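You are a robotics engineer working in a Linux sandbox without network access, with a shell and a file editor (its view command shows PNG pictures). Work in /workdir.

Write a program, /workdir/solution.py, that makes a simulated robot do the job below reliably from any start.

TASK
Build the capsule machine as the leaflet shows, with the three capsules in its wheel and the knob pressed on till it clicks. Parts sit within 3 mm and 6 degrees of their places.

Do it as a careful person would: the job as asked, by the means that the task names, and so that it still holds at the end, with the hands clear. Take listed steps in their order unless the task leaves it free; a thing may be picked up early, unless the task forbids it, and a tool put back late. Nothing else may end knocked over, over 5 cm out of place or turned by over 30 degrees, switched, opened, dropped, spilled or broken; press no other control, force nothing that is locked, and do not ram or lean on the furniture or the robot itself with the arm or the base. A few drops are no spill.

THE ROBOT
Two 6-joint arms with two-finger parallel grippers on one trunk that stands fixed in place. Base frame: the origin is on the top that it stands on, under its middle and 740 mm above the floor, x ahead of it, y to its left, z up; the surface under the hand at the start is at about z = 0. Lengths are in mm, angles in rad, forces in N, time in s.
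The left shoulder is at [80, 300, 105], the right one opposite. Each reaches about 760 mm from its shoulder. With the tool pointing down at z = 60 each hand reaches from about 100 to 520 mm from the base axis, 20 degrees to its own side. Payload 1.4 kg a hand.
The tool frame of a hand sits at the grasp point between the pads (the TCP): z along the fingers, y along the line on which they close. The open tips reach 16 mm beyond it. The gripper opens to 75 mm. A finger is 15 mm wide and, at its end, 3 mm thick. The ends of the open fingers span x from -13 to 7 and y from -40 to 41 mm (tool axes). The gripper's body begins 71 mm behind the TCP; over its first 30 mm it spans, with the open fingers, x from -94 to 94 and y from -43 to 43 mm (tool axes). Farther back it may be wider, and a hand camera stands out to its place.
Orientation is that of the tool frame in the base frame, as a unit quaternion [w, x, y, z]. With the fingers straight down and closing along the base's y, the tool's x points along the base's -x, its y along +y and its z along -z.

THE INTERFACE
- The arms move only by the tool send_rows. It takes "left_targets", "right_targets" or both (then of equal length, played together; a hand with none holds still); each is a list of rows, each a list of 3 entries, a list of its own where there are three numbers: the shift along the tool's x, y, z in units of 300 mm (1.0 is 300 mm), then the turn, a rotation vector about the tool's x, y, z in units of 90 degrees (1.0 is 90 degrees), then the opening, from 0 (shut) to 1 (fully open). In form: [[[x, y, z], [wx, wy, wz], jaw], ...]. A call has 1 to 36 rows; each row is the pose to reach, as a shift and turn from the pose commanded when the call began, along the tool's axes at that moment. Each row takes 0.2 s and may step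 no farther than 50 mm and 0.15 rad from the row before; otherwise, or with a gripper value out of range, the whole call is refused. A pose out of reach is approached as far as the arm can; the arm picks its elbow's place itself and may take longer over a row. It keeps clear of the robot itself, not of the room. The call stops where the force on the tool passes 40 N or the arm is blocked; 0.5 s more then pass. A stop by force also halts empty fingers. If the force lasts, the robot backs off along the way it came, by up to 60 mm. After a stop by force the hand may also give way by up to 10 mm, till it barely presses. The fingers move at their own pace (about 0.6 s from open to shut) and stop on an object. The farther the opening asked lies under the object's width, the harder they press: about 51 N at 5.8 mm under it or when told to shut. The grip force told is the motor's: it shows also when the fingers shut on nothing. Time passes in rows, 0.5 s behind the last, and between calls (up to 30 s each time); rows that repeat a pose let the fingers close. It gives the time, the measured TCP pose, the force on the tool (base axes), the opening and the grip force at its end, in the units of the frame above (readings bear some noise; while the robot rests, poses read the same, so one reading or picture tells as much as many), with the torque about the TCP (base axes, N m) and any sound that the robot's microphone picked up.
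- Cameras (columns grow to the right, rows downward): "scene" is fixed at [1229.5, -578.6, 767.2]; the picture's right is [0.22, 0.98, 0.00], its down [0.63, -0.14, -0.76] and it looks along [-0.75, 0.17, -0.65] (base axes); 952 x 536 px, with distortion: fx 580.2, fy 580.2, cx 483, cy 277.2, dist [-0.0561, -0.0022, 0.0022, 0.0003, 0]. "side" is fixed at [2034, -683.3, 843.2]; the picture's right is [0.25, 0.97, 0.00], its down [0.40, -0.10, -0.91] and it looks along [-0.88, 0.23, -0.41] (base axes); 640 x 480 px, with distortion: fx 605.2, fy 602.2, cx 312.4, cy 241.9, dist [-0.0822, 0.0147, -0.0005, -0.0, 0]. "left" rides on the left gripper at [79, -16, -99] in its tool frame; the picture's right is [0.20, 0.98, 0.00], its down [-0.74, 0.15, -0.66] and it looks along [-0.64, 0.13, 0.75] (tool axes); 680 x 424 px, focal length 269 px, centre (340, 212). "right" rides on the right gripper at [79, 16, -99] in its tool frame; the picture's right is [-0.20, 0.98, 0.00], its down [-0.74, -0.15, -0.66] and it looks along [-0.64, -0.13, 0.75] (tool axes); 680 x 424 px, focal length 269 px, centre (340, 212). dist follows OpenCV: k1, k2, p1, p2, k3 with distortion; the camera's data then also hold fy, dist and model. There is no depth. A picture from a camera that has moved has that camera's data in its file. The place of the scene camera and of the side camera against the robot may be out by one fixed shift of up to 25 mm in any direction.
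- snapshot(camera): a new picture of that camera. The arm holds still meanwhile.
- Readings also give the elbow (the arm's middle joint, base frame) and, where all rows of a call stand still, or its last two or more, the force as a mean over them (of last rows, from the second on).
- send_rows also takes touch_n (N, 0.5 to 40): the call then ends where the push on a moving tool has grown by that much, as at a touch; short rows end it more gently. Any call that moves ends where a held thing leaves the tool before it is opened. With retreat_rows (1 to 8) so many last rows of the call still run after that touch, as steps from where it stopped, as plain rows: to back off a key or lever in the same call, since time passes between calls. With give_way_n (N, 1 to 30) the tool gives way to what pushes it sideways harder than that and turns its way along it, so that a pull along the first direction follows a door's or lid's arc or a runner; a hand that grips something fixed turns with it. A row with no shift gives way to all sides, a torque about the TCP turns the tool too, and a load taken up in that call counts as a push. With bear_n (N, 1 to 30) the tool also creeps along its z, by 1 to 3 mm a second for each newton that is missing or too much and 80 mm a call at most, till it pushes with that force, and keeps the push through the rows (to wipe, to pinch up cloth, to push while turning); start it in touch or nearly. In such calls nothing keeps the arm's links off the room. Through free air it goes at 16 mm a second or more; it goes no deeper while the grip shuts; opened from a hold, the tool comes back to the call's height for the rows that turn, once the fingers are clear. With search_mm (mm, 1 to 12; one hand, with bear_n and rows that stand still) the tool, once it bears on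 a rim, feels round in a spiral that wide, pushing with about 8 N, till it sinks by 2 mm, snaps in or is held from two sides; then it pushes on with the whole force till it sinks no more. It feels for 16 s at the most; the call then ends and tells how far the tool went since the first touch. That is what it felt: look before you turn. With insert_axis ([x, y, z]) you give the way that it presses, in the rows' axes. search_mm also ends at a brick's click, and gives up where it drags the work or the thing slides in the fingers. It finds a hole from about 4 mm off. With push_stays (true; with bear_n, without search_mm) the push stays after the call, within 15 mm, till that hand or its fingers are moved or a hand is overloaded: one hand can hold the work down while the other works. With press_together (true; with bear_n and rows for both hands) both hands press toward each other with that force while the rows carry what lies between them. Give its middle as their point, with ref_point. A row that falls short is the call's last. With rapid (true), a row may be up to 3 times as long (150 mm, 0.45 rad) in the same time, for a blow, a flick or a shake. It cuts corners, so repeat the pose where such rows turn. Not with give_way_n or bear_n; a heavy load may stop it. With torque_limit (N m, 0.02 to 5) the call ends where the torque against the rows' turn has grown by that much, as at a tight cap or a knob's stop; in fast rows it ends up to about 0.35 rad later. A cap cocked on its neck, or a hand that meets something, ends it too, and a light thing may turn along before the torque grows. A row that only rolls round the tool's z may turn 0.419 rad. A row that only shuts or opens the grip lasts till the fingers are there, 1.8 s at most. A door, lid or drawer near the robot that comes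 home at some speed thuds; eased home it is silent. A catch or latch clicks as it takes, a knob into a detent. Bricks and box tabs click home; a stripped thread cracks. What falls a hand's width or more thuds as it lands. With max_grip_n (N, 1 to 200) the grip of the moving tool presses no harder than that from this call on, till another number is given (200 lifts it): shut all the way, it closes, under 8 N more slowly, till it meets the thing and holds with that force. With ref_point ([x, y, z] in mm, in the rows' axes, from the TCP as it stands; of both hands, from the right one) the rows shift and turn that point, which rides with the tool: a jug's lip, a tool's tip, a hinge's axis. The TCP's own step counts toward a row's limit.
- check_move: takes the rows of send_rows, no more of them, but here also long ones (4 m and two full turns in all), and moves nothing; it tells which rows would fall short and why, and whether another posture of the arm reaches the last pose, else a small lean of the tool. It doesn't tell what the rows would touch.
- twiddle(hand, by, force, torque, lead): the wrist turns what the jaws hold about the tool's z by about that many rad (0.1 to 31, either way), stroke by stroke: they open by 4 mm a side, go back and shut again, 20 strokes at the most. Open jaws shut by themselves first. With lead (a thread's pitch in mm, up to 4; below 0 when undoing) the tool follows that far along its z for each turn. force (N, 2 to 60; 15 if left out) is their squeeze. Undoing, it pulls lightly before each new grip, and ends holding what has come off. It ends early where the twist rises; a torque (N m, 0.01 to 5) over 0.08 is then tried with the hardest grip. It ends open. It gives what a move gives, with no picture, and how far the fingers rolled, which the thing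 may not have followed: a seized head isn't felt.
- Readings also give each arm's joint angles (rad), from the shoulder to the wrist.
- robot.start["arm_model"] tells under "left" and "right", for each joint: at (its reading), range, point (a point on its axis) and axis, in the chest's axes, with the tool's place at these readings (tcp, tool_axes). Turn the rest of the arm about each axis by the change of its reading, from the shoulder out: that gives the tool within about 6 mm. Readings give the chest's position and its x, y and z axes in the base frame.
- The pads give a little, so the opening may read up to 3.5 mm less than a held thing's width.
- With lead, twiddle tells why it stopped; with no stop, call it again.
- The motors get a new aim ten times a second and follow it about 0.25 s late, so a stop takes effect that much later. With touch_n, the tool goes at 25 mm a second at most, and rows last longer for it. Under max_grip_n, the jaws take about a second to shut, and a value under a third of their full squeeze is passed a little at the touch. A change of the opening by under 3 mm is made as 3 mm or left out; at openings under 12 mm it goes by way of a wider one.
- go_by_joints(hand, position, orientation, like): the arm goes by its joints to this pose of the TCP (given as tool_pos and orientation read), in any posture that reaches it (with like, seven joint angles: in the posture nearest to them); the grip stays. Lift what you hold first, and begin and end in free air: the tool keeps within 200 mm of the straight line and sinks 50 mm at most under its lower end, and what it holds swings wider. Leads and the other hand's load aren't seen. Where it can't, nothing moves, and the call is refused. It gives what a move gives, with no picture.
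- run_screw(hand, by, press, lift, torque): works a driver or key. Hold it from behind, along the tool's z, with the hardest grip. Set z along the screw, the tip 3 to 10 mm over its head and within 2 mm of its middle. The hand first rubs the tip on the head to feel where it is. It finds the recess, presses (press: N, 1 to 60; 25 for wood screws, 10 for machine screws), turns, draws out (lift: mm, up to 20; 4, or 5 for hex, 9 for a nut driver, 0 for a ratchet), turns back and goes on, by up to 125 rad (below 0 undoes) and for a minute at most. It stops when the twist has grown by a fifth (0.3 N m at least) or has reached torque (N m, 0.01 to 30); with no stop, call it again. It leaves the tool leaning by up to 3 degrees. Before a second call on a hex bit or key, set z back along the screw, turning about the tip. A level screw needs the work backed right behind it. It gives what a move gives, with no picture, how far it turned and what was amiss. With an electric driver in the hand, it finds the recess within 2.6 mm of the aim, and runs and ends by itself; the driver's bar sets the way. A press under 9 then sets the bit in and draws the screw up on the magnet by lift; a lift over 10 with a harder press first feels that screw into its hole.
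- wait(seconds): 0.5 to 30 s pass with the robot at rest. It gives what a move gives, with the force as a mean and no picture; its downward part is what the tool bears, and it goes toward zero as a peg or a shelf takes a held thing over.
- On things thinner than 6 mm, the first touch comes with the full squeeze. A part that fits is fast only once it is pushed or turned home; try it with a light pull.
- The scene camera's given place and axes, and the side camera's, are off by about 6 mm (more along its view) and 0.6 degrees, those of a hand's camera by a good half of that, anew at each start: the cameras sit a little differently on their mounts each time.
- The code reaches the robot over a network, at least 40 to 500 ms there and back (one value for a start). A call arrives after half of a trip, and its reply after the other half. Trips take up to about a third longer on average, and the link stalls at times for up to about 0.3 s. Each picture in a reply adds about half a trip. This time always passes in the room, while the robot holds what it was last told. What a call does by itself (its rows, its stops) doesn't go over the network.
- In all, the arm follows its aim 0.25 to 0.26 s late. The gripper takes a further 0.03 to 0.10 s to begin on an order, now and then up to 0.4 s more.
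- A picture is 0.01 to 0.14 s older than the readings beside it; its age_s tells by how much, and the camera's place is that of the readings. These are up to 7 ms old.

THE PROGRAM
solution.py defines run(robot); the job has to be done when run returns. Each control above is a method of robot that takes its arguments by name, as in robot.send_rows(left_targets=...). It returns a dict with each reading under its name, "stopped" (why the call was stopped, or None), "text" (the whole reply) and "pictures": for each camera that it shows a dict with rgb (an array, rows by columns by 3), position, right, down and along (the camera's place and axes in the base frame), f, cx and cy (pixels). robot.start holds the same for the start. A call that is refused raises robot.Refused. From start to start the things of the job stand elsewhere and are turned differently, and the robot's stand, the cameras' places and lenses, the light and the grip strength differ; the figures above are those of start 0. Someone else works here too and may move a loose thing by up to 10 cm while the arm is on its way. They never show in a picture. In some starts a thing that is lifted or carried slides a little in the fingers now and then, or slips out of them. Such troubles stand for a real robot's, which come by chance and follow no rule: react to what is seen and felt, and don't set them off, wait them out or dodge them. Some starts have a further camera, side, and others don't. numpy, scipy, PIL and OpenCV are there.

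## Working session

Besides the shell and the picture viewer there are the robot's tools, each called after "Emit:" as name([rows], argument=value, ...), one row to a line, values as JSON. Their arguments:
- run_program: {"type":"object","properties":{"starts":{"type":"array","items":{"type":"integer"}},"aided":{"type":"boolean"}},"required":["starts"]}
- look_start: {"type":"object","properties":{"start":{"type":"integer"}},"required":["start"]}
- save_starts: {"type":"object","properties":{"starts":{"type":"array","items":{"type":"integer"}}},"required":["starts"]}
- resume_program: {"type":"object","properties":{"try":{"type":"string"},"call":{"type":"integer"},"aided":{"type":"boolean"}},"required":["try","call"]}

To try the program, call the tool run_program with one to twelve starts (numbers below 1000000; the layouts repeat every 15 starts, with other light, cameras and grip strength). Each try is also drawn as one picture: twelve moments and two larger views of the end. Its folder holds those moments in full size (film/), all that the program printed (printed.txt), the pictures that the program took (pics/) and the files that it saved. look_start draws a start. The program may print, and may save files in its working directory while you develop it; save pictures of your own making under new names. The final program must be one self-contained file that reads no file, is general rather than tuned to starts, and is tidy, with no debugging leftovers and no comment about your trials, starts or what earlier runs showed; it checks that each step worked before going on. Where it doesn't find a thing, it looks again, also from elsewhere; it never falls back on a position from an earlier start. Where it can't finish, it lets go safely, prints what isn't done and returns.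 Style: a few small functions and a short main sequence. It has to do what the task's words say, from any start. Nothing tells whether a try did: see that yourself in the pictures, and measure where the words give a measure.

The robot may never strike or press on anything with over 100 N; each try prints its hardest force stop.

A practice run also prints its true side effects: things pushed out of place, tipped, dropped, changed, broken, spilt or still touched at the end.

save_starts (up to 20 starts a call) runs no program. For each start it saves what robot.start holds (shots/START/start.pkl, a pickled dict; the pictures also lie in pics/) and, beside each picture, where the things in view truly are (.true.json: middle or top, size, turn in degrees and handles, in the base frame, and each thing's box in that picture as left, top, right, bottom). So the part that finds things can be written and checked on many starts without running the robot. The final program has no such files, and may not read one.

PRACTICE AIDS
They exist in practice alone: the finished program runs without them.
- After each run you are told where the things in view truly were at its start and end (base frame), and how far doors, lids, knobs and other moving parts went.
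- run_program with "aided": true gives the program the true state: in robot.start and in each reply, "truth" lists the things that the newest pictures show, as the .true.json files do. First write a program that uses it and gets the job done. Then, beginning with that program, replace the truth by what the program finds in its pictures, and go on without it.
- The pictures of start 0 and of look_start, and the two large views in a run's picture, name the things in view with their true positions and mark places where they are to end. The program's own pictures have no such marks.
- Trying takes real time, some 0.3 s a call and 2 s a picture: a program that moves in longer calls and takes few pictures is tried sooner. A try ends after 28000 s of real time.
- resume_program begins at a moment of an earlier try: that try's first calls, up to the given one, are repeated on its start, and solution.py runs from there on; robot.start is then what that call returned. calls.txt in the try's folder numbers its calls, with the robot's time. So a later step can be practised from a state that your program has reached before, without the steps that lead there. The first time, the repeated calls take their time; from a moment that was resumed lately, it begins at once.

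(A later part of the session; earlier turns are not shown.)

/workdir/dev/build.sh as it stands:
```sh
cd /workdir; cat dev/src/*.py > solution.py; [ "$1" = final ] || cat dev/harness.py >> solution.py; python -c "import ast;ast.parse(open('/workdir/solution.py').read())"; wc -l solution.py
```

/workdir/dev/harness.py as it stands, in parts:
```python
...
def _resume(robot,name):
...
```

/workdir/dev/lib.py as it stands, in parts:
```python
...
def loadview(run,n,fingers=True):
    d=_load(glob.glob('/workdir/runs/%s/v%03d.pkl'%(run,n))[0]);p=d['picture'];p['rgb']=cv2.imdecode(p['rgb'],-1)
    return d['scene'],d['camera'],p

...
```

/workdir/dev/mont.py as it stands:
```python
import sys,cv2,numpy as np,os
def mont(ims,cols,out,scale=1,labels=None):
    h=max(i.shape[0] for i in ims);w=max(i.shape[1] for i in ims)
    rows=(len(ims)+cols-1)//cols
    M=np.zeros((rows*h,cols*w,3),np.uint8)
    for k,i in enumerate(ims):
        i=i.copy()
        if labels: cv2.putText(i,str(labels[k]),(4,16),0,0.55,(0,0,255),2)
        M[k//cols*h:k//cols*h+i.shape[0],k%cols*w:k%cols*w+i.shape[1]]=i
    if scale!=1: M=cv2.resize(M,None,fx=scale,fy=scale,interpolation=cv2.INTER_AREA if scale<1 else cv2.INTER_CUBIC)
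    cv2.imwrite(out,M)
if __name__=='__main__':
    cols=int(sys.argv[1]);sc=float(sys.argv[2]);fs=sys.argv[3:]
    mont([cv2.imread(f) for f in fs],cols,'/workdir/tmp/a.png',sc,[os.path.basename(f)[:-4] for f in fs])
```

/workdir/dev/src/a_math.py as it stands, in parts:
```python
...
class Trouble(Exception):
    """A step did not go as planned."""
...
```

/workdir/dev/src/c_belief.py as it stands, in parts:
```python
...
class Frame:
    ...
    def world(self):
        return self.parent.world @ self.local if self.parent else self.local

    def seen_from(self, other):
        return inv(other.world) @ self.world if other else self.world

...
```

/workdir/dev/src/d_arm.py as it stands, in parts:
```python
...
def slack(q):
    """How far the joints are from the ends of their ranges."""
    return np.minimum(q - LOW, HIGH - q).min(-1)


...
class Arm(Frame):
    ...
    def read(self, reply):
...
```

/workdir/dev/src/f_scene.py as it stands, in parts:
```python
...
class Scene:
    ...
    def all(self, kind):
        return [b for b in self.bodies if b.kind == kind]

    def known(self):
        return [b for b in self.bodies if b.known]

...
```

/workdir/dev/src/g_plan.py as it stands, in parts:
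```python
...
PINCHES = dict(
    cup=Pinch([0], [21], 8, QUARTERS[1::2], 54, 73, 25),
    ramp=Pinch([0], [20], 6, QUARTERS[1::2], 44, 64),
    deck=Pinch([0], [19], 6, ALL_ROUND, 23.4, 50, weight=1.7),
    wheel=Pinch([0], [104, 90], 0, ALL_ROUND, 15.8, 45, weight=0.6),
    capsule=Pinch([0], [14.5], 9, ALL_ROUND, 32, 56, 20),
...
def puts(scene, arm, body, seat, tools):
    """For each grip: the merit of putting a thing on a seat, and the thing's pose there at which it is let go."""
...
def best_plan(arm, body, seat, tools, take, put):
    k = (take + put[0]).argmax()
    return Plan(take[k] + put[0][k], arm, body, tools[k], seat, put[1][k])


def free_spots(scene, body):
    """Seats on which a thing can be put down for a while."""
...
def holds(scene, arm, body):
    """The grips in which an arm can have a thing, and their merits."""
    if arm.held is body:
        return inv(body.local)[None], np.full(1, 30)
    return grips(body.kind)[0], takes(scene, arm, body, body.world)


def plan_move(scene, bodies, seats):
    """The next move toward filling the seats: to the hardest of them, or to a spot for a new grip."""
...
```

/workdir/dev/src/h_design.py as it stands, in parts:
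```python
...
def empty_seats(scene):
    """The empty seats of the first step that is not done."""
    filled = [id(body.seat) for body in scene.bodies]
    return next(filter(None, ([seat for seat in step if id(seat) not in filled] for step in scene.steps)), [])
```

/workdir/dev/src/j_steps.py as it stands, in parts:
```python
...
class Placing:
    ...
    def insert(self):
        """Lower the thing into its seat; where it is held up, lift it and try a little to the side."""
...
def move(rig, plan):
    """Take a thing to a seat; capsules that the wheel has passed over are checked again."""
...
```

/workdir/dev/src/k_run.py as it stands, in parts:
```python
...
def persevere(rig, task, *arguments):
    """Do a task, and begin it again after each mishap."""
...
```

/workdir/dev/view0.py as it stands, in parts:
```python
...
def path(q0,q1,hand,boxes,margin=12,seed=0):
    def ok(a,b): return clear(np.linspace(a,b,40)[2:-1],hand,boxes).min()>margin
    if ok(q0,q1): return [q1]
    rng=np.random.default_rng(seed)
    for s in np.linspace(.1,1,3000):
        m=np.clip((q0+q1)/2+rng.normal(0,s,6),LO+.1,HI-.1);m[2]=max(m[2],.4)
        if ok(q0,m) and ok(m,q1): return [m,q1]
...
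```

View /workdir/tmp/b.png

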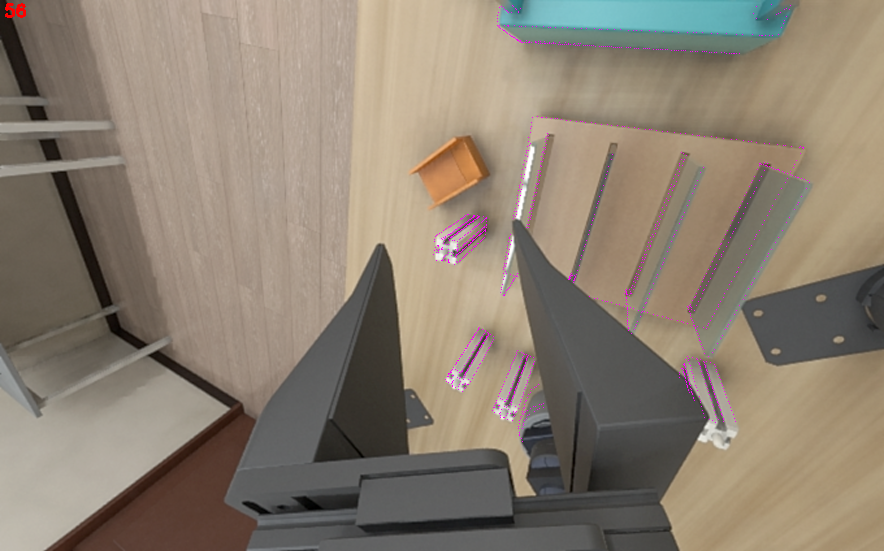

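View /workdir/tmp/a.png

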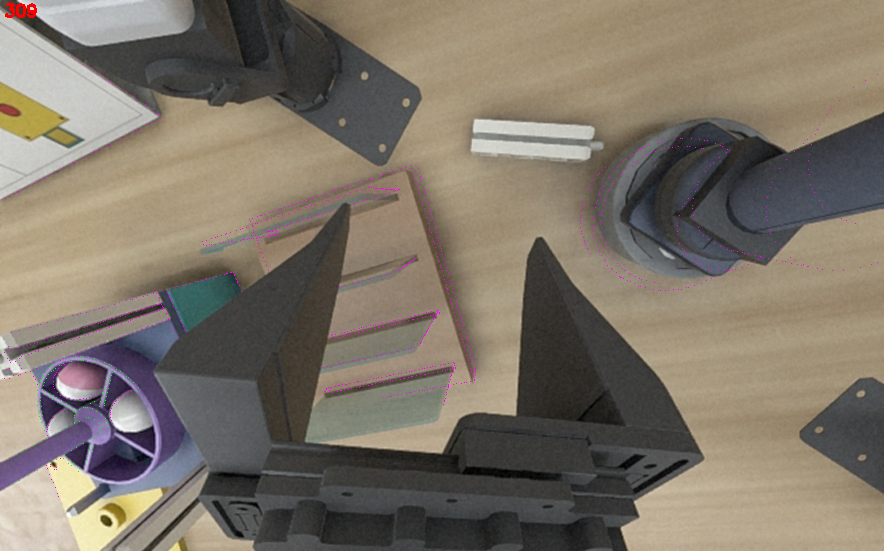

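```bash
cd /workdir && python - <<'E'
import sys
sys.path.insert(0,'dev'); from ed import sub
sub('i',"if slack(path).min() < -0.02:","if slack(path).min() < min(slack(arm.q), 0) - 0.02:")
sub('g','''    best = max(plans, key=lambda p: p.merit)
    if not np.isfinite(best.merit):
        body.found = body.parent is not None
        raise Trouble(f'no grip brings the {body.kind} to its place')
    return best


def plan_aside(scene, arm, body):
    """A move that puts a thing on a free spot."""
    tools, take = holds(scene, arm, body)
    plans = [best_plan(arm, body, spot, tools, take, puts(scene, arm, body, spot, tools)) for spot in free_spots(scene, body)]
    best = max(plans, key=lambda plan: min(plan.merit, take.max() + 15), default=None)
    if best is None or not np.isfinite(best.merit):
        raise Trouble(f'no place to set the {body.kind} down')
    return best
''','''    return max(plans, key=lambda p: p.merit)


def plan_aside(scene, arm, body, *shunned):
    """A move that puts a thing on a free spot, well away from the shunned things."""
    tools, take = holds(scene, arm, body)
    plans = [best_plan(arm, body, spot, tools, take, puts(scene, arm, body, spot, tools)) for spot in free_spots(scene, body)
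             if all(norm(spot.place[:3, 3] - other.world[:3, 3]) > 130 for other in shunned)]
    best = max(plans, key=lambda plan: min(plan.merit, take.max() + 15), default=None)
    if best is None or not np.isfinite(best.merit):
        raise Trouble(f'no place to set the {body.kind} down')
    return best


def plan_next(scene, bodies, seats):
    """The next move toward filling the seats; a loose thing that hems a part in is put aside first."""
    plan = plan_move(scene, bodies, seats)
    body, loose = plan.body, [b for b in scene.known() if b.kind in PINCHES and b.parent is None and b not in bodies]
    loose.sort(key=lambda other: norm(other.seen_from(body)[:3, 3]))
    for other in loose[:3] if plan.merit < 8 and not plan.arm.held else []:
        other.found = False
        relief = plan_move(scene, bodies, seats).merit - max(plan.merit, 0)
        other.found = True
        for arm in scene.arms.values() if relief > 8 else []:
            with contextlib.suppress(Trouble):
                return plan_aside(scene, arm, other, body)
    if not np.isfinite(plan.merit):
        body.found = body.parent is not None
        raise Trouble(f'no grip brings the {body.kind} to its place')
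    return plan
''')
sub('g','"""The next move toward filling the seats: to the hardest of them, or to a spot for a new grip."""','"""A move of one of the things: to the hardest of the seats, or to a spot for a new grip."""')
sub('k',"move(rig, plan_move(scene,","move(rig, plan_next(scene,")
E
cat dev/src/f_scene.py; grep -n "plan_move\|plan_aside" dev/harness.py dev/*.py | head
```

```text
# ---------------------------------------------------------------- the things on the table

TABLE, TABLE_HALF, WALL = about(Z, -44.5 * DEG, (295, -334, 0)), np.array([660, 365]), -330
COUNTS = dict(mast=1, housing=1, deck=1, wheel=1, lid=1, leaflet=1, ramp=1, knob=1, cup=1, capsule=3, rack=1, post=4, pane=4)
PERIOD = dict(lid=90, wheel=90, post=90, pane=180, knob=0, capsule=0)
LOOK_ALIKES = {kind: about(Z, yaws) for kind, yaws in dict(
    housing=QUARTERS, deck=QUARTERS, cup=QUARTERS, ramp=QUARTERS[::2], post=QUARTERS[:3] / 3, wheel=QUARTERS / 4).items()}
LOOK_ALIKES['rack'] = pose(mesh([0], [0, -50, 50], [0]))
LYING_POST = about(X, np.pi / 2, 11 * Z) @ up(-42)
GOOD = 0.5


def look_alikes(kind, T):
    """T and the other poses in which a thing looks nearly the same."""
    if T[2, 2] < 0.5:
        return T @ about(Y, QUARTERS[::2], 42 * Z) @ up(-42)
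    return T @ LOOK_ALIKES.get(kind, up([0]))


def inside_table(points):
    """How far points lie inside the table's edges."""
    return (TABLE_HALF - np.abs(carry(inv(TABLE), points)[..., :2])).min(-1)


def table_grid(step, margin=0):
    half = TABLE_HALF - margin
    spots = carry(TABLE, mesh(np.arange(-half[0], half[0], step), np.arange(-half[1], half[1], step), [0]))
    return spots[(spots[:, 0] > -170) & (norm(spots - [60, -300, 0], axis=1) < 900)]


def probes(group, colour, step):
    """Points of a group of shapes that show a colour."""
    pieces = [(solid, rim, T) for shape, T in group for solid, rim in zip(shape.solids, shape.rims)
              if solid.colour == colour]
    sizes = np.cumsum([np.sort(solid.half)[1:].prod() for solid, _, _ in pieces])
    inside = []
    for k in RANDOM.permutation(np.searchsorted(sizes, np.linspace(0, sizes[-1], 62)[1:-1])):
        solid, rim, T = pieces[k]
        point = rim[RANDOM.integers(len(rim)), :3]
        inset = step * (0.4 if len(solid.hulls) > 1 else RANDOM.uniform(0.1, 2))
        inside.append(carry(T, point + (solid.middle - point) * min(1, inset / norm(solid.middle - point)))[0])
    return np.array(inside)


class Scene:
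    """All things, both arms and the latest views."""

    def __init__(self, start):
        self.belief = belief = Belief()
        self.arms = {hand: Arm(belief, hand) for hand in ('right', 'left')}
        self.bodies = [Body(belief, kind) for kind, count in COUNTS.items() for _ in range(count)]
        self.housing, self.rack = self.all('housing')[0], self.all('rack')[0]
        self.table, self.steps = Frame(belief), leaflet_steps(self.housing)
        self.all('mast')[0].rest(pose(), 8, 0)
        for pane, y in zip(self.all('pane'), SLOTS):
            pane.put(self.rack, pose((0, y, 10)), spread([0.8, 0.4, 0.1], [1, 0.1, 0.3]))
            pane.found = True
        self.cameras = dict(scene=Frame(belief, None, camera_pose(start['pictures']['scene']), spread(14, 0.6)))
        for hand, arm in self.arms.items():
            arm.read(start)
            mount = inv(tool_reading(start, hand)) @ camera_pose(start['pictures'][hand])
            arm.eye.put(arm.tool, mount, spread(3, 0.35))
            self.cameras[hand] = arm.eye
        self.levels = {camera: [] for camera in self.cameras}
        self.views, self.spare, self.foreseen = [], [Frame(belief) for _ in range(8)], []

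    def all(self, kind):
        return [b for b in self.bodies if b.kind == kind]

    def known(self):
        return [b for b in self.bodies if b.known]

    def obstacles(self, *skip):
        """Shapes and poses of the things, with the parts of the foreseen steps in their seats."""
        built = {seat.kind for seat in self.foreseen}
        return ([(b.shape, b.world) for b in self.known() if b not in skip and b.kind not in built]
                + [(SHAPES[seat.kind], seat.frame.world @ seat.place) for seat in self.foreseen])

    def other(self, arm):
        return self.arms['left' if arm.hand == 'right' else 'right']

    def doubt(self, arm):
        """How far a hand may be from where it is thought to be among the things."""
        return 1.5 * np.sqrt(np.trace(self.belief.doubt(self.housing, arm.tool)[:3, :3]))

    def unseen_height(self):
        """How high things may stand that have not been found yet."""
        return max([b.shape.height for b in self.bodies if not b.known], default=0)

    def group(self, body):
        return [body] + [b for b in self.bodies if b.found and b.parent is body]

    def new_view(self, camera, picture):
        frame = self.spare.pop() if self.spare else self.views.pop(0).frame
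        frame.put(self.cameras[camera], np.eye(4), np.zeros(6))
        frame.attach(None)
        self.views.append(View(camera, picture, frame, self.arms.values()))
        self.views[-1].balance([(b.shape, b.seen_from(frame)) for b in self.known()], self.levels[camera])
        return self.views[-1]

    def match(self, view, body, shift=np.zeros(6), slip=np.eye(4)):
        group = self.group(body)
        others = view.hands + [(b.shape, b.seen_from(view.frame)) for b in self.known() if b not in group]
        return Match(view, [(b.shape, b.seen_from(body)) for b in group], others, body.seen_from(view.frame) @ slip,
                     self.belief.doubt(view.frame, body) + np.diag(shift ** 2))

    def play(self, body):
        """How far a thing may have shifted unnoticed."""
        if body.kind == 'pane':
            guided = {self.rack: spread([1, 0, 0], [1, 0, 0]), self.housing: spread([0, 0, 5], 0)}
            return guided.get(body.parent, spread([5, 0, 5], [0, 6, 0]))
        return body.free * spread(5, 6) if body.parent else body.leeway(body.local, 8, 6)

    def slips(self, view, body):
        """The ways, plain to see in a view, in which a held thing may have slid or swung between the pads."""
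        if not any(arm.held is body and (view.camera == hand or body.kind == 'pane') for hand, arm in self.arms.items()):
            return []
        pad = inv(body.local) @ up(PINCHES[body.kind].pad)
        swings = pad @ about(Y, np.radians([18, -18, 36, -36, 54, -54])) @ inv(pad)
        return [*up([-14, -28, -42, 14]), *(swings if body.kind != 'capsule' else [])]

    def rematch(self, view, body, first):
        """A clearly better match than the first, if the thing is taken to have shifted or slipped."""
        shift, better = self.play(body), []
        for k, slip in enumerate([np.eye(4), *self.slips(view, body)]):
            match = self.match(view, body, shift, slip)
            if match.count > 0.6 * first.count:
                worth, toll = match.score - 0.5 * np.count_nonzero(shift) / match.count, 9 * (k > 0) / match.count
                if worth > max(first.score + 0.06 + toll, 0.6):
                    better.append((worth - toll, match, slip))
        if not better:
            return first
        _, match, slip = max(better, key=lambda option: option[0])
        body.turn(slip)
        body.loosen(shift)
        return match

    def fit(self, view, body):
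        """Refine a thing's pose from a view; tell whether it is there, or None if the view cannot tell."""
        if body.parent is self.rack:
            self.fit(view, self.rack)
        match = self.match(view, body)
        if match.doubtful:
            match = self.rematch(view, body, match)
        if match.quality > GOOD:
            self.belief.observe(view.frame, body, match.pose, match.information, match.pull)
        faint = body.kind in ('post', 'pane') and 0.4 < match.quality <= GOOD
        return None if match.count < 20 or faint else bool(match.quality > GOOD)

    def fit_fingers(self, view, arm):
        first, second = arm.fingers
        group = [(first.shape, np.eye(4)), (second.shape, second.seen_from(first))]
        palm = [(SHAPES['palm'], arm.tool.seen_from(view.frame))]
        match = Match(view, group, palm, first.seen_from(arm.eye), self.belief.doubt(arm.eye, first))
        if match.quality > 0.3:
            self.belief.observe(arm.eye, first, match.pose, match.information, match.pull)
        view.hands = [(shape, first.seen_from(arm.eye) @ T) for shape, T in group] + palm + [
            entry for entry in view.hands if norm(entry[1][:3, 3]) > 160]

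    def prominence(self, view, body):
        """About how many pixels across a thing shows."""
        corners = carry(body.seen_from(view.frame), body.shape.edges[::len(body.shape.edges) // 30, :3])
        return view.shows(corners).mean() ** 2 * body.shape.radius * view.focal[0] / norm(corners, axis=1).mean()

    def settle_view(self, view, skip=(), count=2):
        """Pin a view down by the largest things in it; an onlooker that disagrees is itself in error."""
        marks = [b for b in self.known() if b.parent is None and b.shape.colour in HUES and b not in skip]
        marks.sort(key=lambda b: -self.prominence(view, b))
        onlooker = view.camera in self.arms and self.other(self.arms[view.camera]).held
        if onlooker and marks and (strict := self.match(view, marks[0])).doubtful:
            before = self.belief.cov.copy()
            view.frame.loosen(spread(4, 2.5))
            if self.match(view, marks[0]).score < max(strict.score + 0.04, 0.6):
                self.belief.cov = before
        for body in marks[:count + 2]:
            if count and self.prominence(view, body) > 8 and self.fit(view, body):
                count -= 1

    def rivals(self, body):
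        """The things whose places are ruled out for a body; a fallen one may lie on the low ones."""
        return [b for b in self.known() if not body.fallen or b.shape.height > 30 or b.shape.colour == body.shape.colour]

    def evidence(self, view, body, colour):
        """+1 where a view shows the colour, -1 where it does not, 0 where something known is in the way."""
        image = (2 * (grooved_metal(view.tone) if colour == 'ivory' else likeness(view.tone, colour)) - 1).astype(np.float32)
        things = [(b.shape, b.seen_from(view.frame)) for b in self.rivals(body) if b.kind not in ('pane', 'rack')]
        image[view.covered(things) > 0] = 0
        if colour not in HUES and body.kind != 'leaflet':
            T, pixels = inv(TABLE) @ view.frame.world, mesh(*map(np.arange, view.size[::-1]))[:, ::-1]
            rays = np.c_[(pixels - view.centre) / view.focal, np.ones(len(pixels))] @ T[:3, :3].T
            hits = T[:2, 3] + rays[:, :2] * T[2, 3] / np.maximum(-rays[:, 2:], 1e-3)
            image *= (np.abs(hits) < TABLE_HALF - 10).all(1).reshape(image.shape)
        return cv2.GaussianBlur(image, (0, 0), 1)

    def candidates(self, body, views, stance):
        """The likeliest poses of a thing anywhere on the table."""
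        colour = 'glass' if body is self.rack else body.shape.colour
        width = body.shape.bounds.half[0]
        step = np.clip(width / 6, 5, 24)
        inside = probes([(b.shape, stance @ b.seen_from(body)) for b in self.group(body)], colour, step)
        yaws = np.arange(0, PERIOD.get(body.kind, 360) or 1, np.clip(1200 / width, 10, 90)) * DEG
        if stance is LYING_POST:
            yaws = np.arange(0, 180, 15) * DEG
        elif body.kind == 'post':
            inside[:, 2] = 84
        around = lathe([(1.6 * width + 8, inside[:, 2].mean())], sides=12)
        images = [self.evidence(view, body, colour) for view in views]
        if body.kind in ('leaflet', 'post'):
            images = [cv2.morphologyEx(image, cv2.MORPH_CLOSE, np.ones((int(6 + width / 9),) * 2)) for image in images]

        def seen(points):
            for view, image in zip(views, images):
                local = carry(inv(view.frame.world), points)
                yield sample(image, view.project(local)) * view.shows(local), unit(local)

        def cost(places, count=60):
            poses, votes = about(Z, places[:, 2], places * [1, 1, 0]), []
            rings = seen(carry(poses, around)) if width < 30 else [(np.zeros((1, 1)), None)] * len(views)
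            for (shown, rays), (ring, _) in zip(seen(carry(poses, inside[:count])), rings):
                rays = rays - rays.mean(1, keepdims=True)
                size = norm(np.cross(rays[:, 1:], rays[:, :-1]), axis=2).mean(1) ** 0.25
                votes.append(size * (np.maximum(shown.mean(1), -0.4) - 2 * np.maximum((ring > 0).mean(1) - 0.35, 0)))
            return 0.7 * np.max(votes, 0) - np.sum(votes, 0)

        spots, taken = table_grid(step), [(b.shape, b.world) for b in self.rivals(body)]
        spots = spots[gaps(spots + 5 * Z, 0.7 * body.shape.bounds.half[:2].min(), taken) > 0]
        spots = spots[np.max([e.max(1) for e, _ in seen(spots[:, None] + inside[:4 if width < 30 else 16])], 0) > 0]
        places = (spots[:, None] + np.outer(yaws, Z)).reshape(-1, 3)
        if len(places):
            costs = np.concatenate([cost(part, 20) for part in np.array_split(places, 1 + len(places) // 3000)])
            places = places[np.argsort(costs)[:1500]]
        for _ in range(5):
            if len(places):
                best = evolve(cost, places, [step, step, 0.2], 8, 64)
                places = places[norm(places[:, :2] - best[:2], axis=1) > min(width + 8, 40)]
                if cost(best[None])[0] < 0:
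                    yield about(Z, best[2], best * [1, 1, 0]) @ stance

    def best_match(self, view, body, poses, sigma):
        matches = []
        for T in poses:
            body.put(None, T, sigma)
            matches.append(self.match(view, body))
        enough = np.clip(self.prominence(view, body), 20, min(body.shape.radius, 80))
        return max([m for m in matches if m.count >= enough and m.score > GOOD], key=lambda m: m.score, default=None)

    def accept(self, body, match, shift=40, turn=20):
        """Take a thing to stand on the table where a match has found it."""
        body.rest(match.view.frame.world @ match.pose, shift, turn)
        self.belief.observe(match.view.frame, body, match.pose, match.information, match.pull)

    def find(self, body, views):
        """Search the whole table for a thing."""
        body.found = False
        reach = np.clip(body.shape.bounds.half[0] / 10, 4, 15)
        stances = [np.eye(4)] + [LYING_POST] * (body.fallen and body.kind == 'post')
        for T in (T for stance in stances for T in self.candidates(body, views, stance)):
            sigma = np.maximum(body.leeway(T, reach, 8), body.free * spread(1.5, 0.4))
            body.put(None, T, sigma)
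            ranked = sorted(views, key=lambda v: -self.prominence(v, body))[:3]
            alikes = look_alikes(body.kind, T)
            matches = [m for m in (self.best_match(view, body, alikes, sigma) for view in ranked) if m]
            if sum(m.score - 0.45 for m in matches) > (0.3 if body.kind == 'post' else 0.19):
                best = max(matches, key=lambda m: m.score + 0.1 * np.log(self.prominence(m.view, body) + 1))
                self.accept(body, best)
                for match in matches:
                    if match is not best:
                        self.fit(match.view, body)
                return True
        return False

    def review(self, view, body):
        """Fit a thing on the table afresh in a close view, in case it has shifted or was mistaken."""
        last, sigma = body.world, body.leeway(body.world, 5, 8)
        same = self.best_match(view, body, [last], sigma * (np.r_[1, 1, 1, 1, 1, 0.3] if body.kind == 'wheel' else 1))
        other = self.best_match(view, body, look_alikes(body.kind, last)[1:], sigma)
        match = other if other and (not same or other.score > same.score + 0.01 + 4 / other.count) else same
        body.rest(last, 3, 3)
        if match:
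            self.accept(body, match, 10, 6)
        return bool(match) or body.kind == 'post' and self.fit(view, body)

    def follow_up(self, view, body):
        """Make sure that a loose thing is where it was, else look for it in this view."""
        if self.fit(view, body) is False:
            last = body.world
            if not self.find(body, [view]):
                body.rest(last, 3, 3)


def tool_reading(reply, hand):
    return pose(reply[hand + '_tool_pos'],
                Rotation.from_quat(np.roll(reply[hand + '_orientation'], -1)).as_rotvec())
dev/harness.py:78:    @_wrap(globals(),'plan_move')
dev/harness.py:78:    @_wrap(globals(),'plan_move')
dev/t2.py:10:            try: p=plan_move(sc,B,seats)
dev/t3.py:19:                p=plan_move(sc,arm,b,H@about(Z,seat.yaws,seat.place),seat.entry+8);o+=' %3.0f'%p.merit if p else '  --'
```

```bash
cd /workdir && sed -i "s/@_wrap(globals(),'plan_move')/@_wrap(globals(),'plan_next')/" dev/harness.py && ls runs/037_start186/c*.pkl && cat > tmp/t.py <<'E'
exec(open('/workdir/dev/lib.py').read())
sc,cam,p=loadview('037_start186',53)
t=time.time()
pl=plan_next(sc,sc.all('ramp'),empty_seats(sc));print(pl.merit,pl.body.kind,pl.arm.hand,pl.goal[:3,3],time.time()-t)
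E
python tmp/t.py; grep -n "ADVANCE" runs/037_start186/log.txt | head
```

```text
runs/037_start186/c025.pkl
runs/037_start186/c056.pkl
runs/037_start186/c131.pkl
runs/037_start186/c157.pkl
runs/037_start186/c187.pkl
runs/037_start186/c192.pkl
runs/037_start186/c203.pkl
runs/037_start186/c213.pkl
52.989614664384355 post right [184.87 131.75   0.  ] 4.238746643066406
78:[  9 c 25 t  72 cpu 10] ADVANCE cup
126:[ 15 c 56 t 131 cpu 11] ADVANCE cup
296:[ 40 c131 t 226 cpu 14] ADVANCE ramp
338:[ 46 c157 t 270 cpu 15] ADVANCE ramp
392:[ 52 c187 t 335 cpu 18] ADVANCE ramp
411:[ 53 c192 t 347 cpu 19] ADVANCE ramp
438:[ 56 c203 t 377 cpu 20] ADVANCE ramp
464:[ 59 c213 t 404 cpu 21] ADVANCE ramp
```

```bash
cd /workdir && cat > dev/hooks.py <<'E'
def dev_run(robot):
    rig=_resume(robot,'037_start186/c157')
    for _ in range(2): persevere(rig,advance)
E
bash dev/build.sh
```

```text
2225 solution.py
```

Emit:
resume_program(try="037_start186", call=157)

```text
start 186: the program ran to its end; ended at 387 s after 88 calls; force stops 0; side effects: none; picture: runs/038_start186/film.png
truly, at the start (base frame, mm): machine housing middle [408.0, -230.0, 54.0], turned 140.0 degrees; capsule ramp middle [340.0, -41.0, 20.0], turned 151.0 degrees; catch cup middle [207.0, 82.0, 14.0], turned -138.0 degrees; deck plate middle [502.0, -441.0, 14.0], turned 133.0 degrees; dosing wheel middle [648.0, -659.0, 59.0], turned -91.0 degrees; prize capsule middle [729.0, -432.0, 15.0], turned 101.0 degrees; prize capsule middle [463.0, -568.0, 15.0], turned -141.0 degrees; prize capsule middle [549.0, -587.0, 15.0], turned -113.0 degrees; grooved post middle [261.0, -22.0, 47.0], turned 143.0 degrees; window pane middle [253.0, -92.0, 52.0], turned 140.0 degrees; grooved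 post middle [90.0, 13.0, 47.0], turned 133.0 degrees; window pane middle [221.0, -130.0, 52.0], turned 140.0 degrees; grooved post middle [35.0, -149.0, 47.0], turned 141.0 degrees; window pane middle [188.0, -169.0, 52.0], turned 140.0 degrees; grooved post middle [135.0, 46.0, 47.0], turned 120.0 degrees; window pane middle [156.0, -207.0, 52.0], turned 140.0 degrees
truly, at the end (base frame, mm): machine housing middle [408.0, -230.0, 54.0], turned 140.0 degrees; capsule ramp middle [335.0, -17.0, 20.0], turned 89.0 degrees; catch cup middle [458.0, -172.0, 20.0], turned 140.0 degrees; deck plate middle [502.0, -441.0, 14.0], turned 133.0 degrees; dosing wheel middle [648.0, -659.0, 59.0], turned -91.0 degrees; prize capsule middle [729.0, -432.0, 15.0], turned 101.0 degrees; prize capsule middle [463.0, -568.0, 15.0], turned -141.0 degrees; prize capsule middle [549.0, -587.0, 15.0], turned -113.0 degrees; grooved post middle [195.0, 128.0, 47.0], turned 179.0 degrees; window pane middle [253.0, -92.0, 52.0], turned 140.0 degrees; grooved post middle [90.0, 13.0, 47.0], turned 133.0 degrees; window pane middle [221.0, -130.0, 52.0], turned 140.0 degrees; grooved post middle [35.0, -149.0, 47.0], turned 141.0 degrees; window pane middle [188.0, -169.0, 52.0], turned 140.0 degrees; grooved post middle [135.0, 46.0, 47.0], turned 120.0 degrees; window pane middle [156.0, -207.0, 52.0], turned 140.0 degrees
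```

```bash
cd /workdir && : > dev/hooks.py; rm -f runs/037_*/v*.pkl runs/038_*/v*.pkl; rm -rf runs/037_*/pics; bash dev/build.sh final && python -c "
import ast,sys
s=open('solution.py').read();ast.parse(s)
print(max(map(len,s.splitlines())), [l for l in s.splitlines() if 'open(' in l or 'print(' in l or 'pickle' in l])"; python -m pyflakes solution.py 2>&1 | head; du -sh runs
```

```text
2104 solution.py
125 ["        print('Stopped:', trouble)", "            print(f'The {arm.hand} hand is not clear:', trouble)", "    print('Not in place: ' + ', '.join(missing) if missing else 'The capsule machine is built.')"]
python3.13: No module named pyflakes
898M	runs
```

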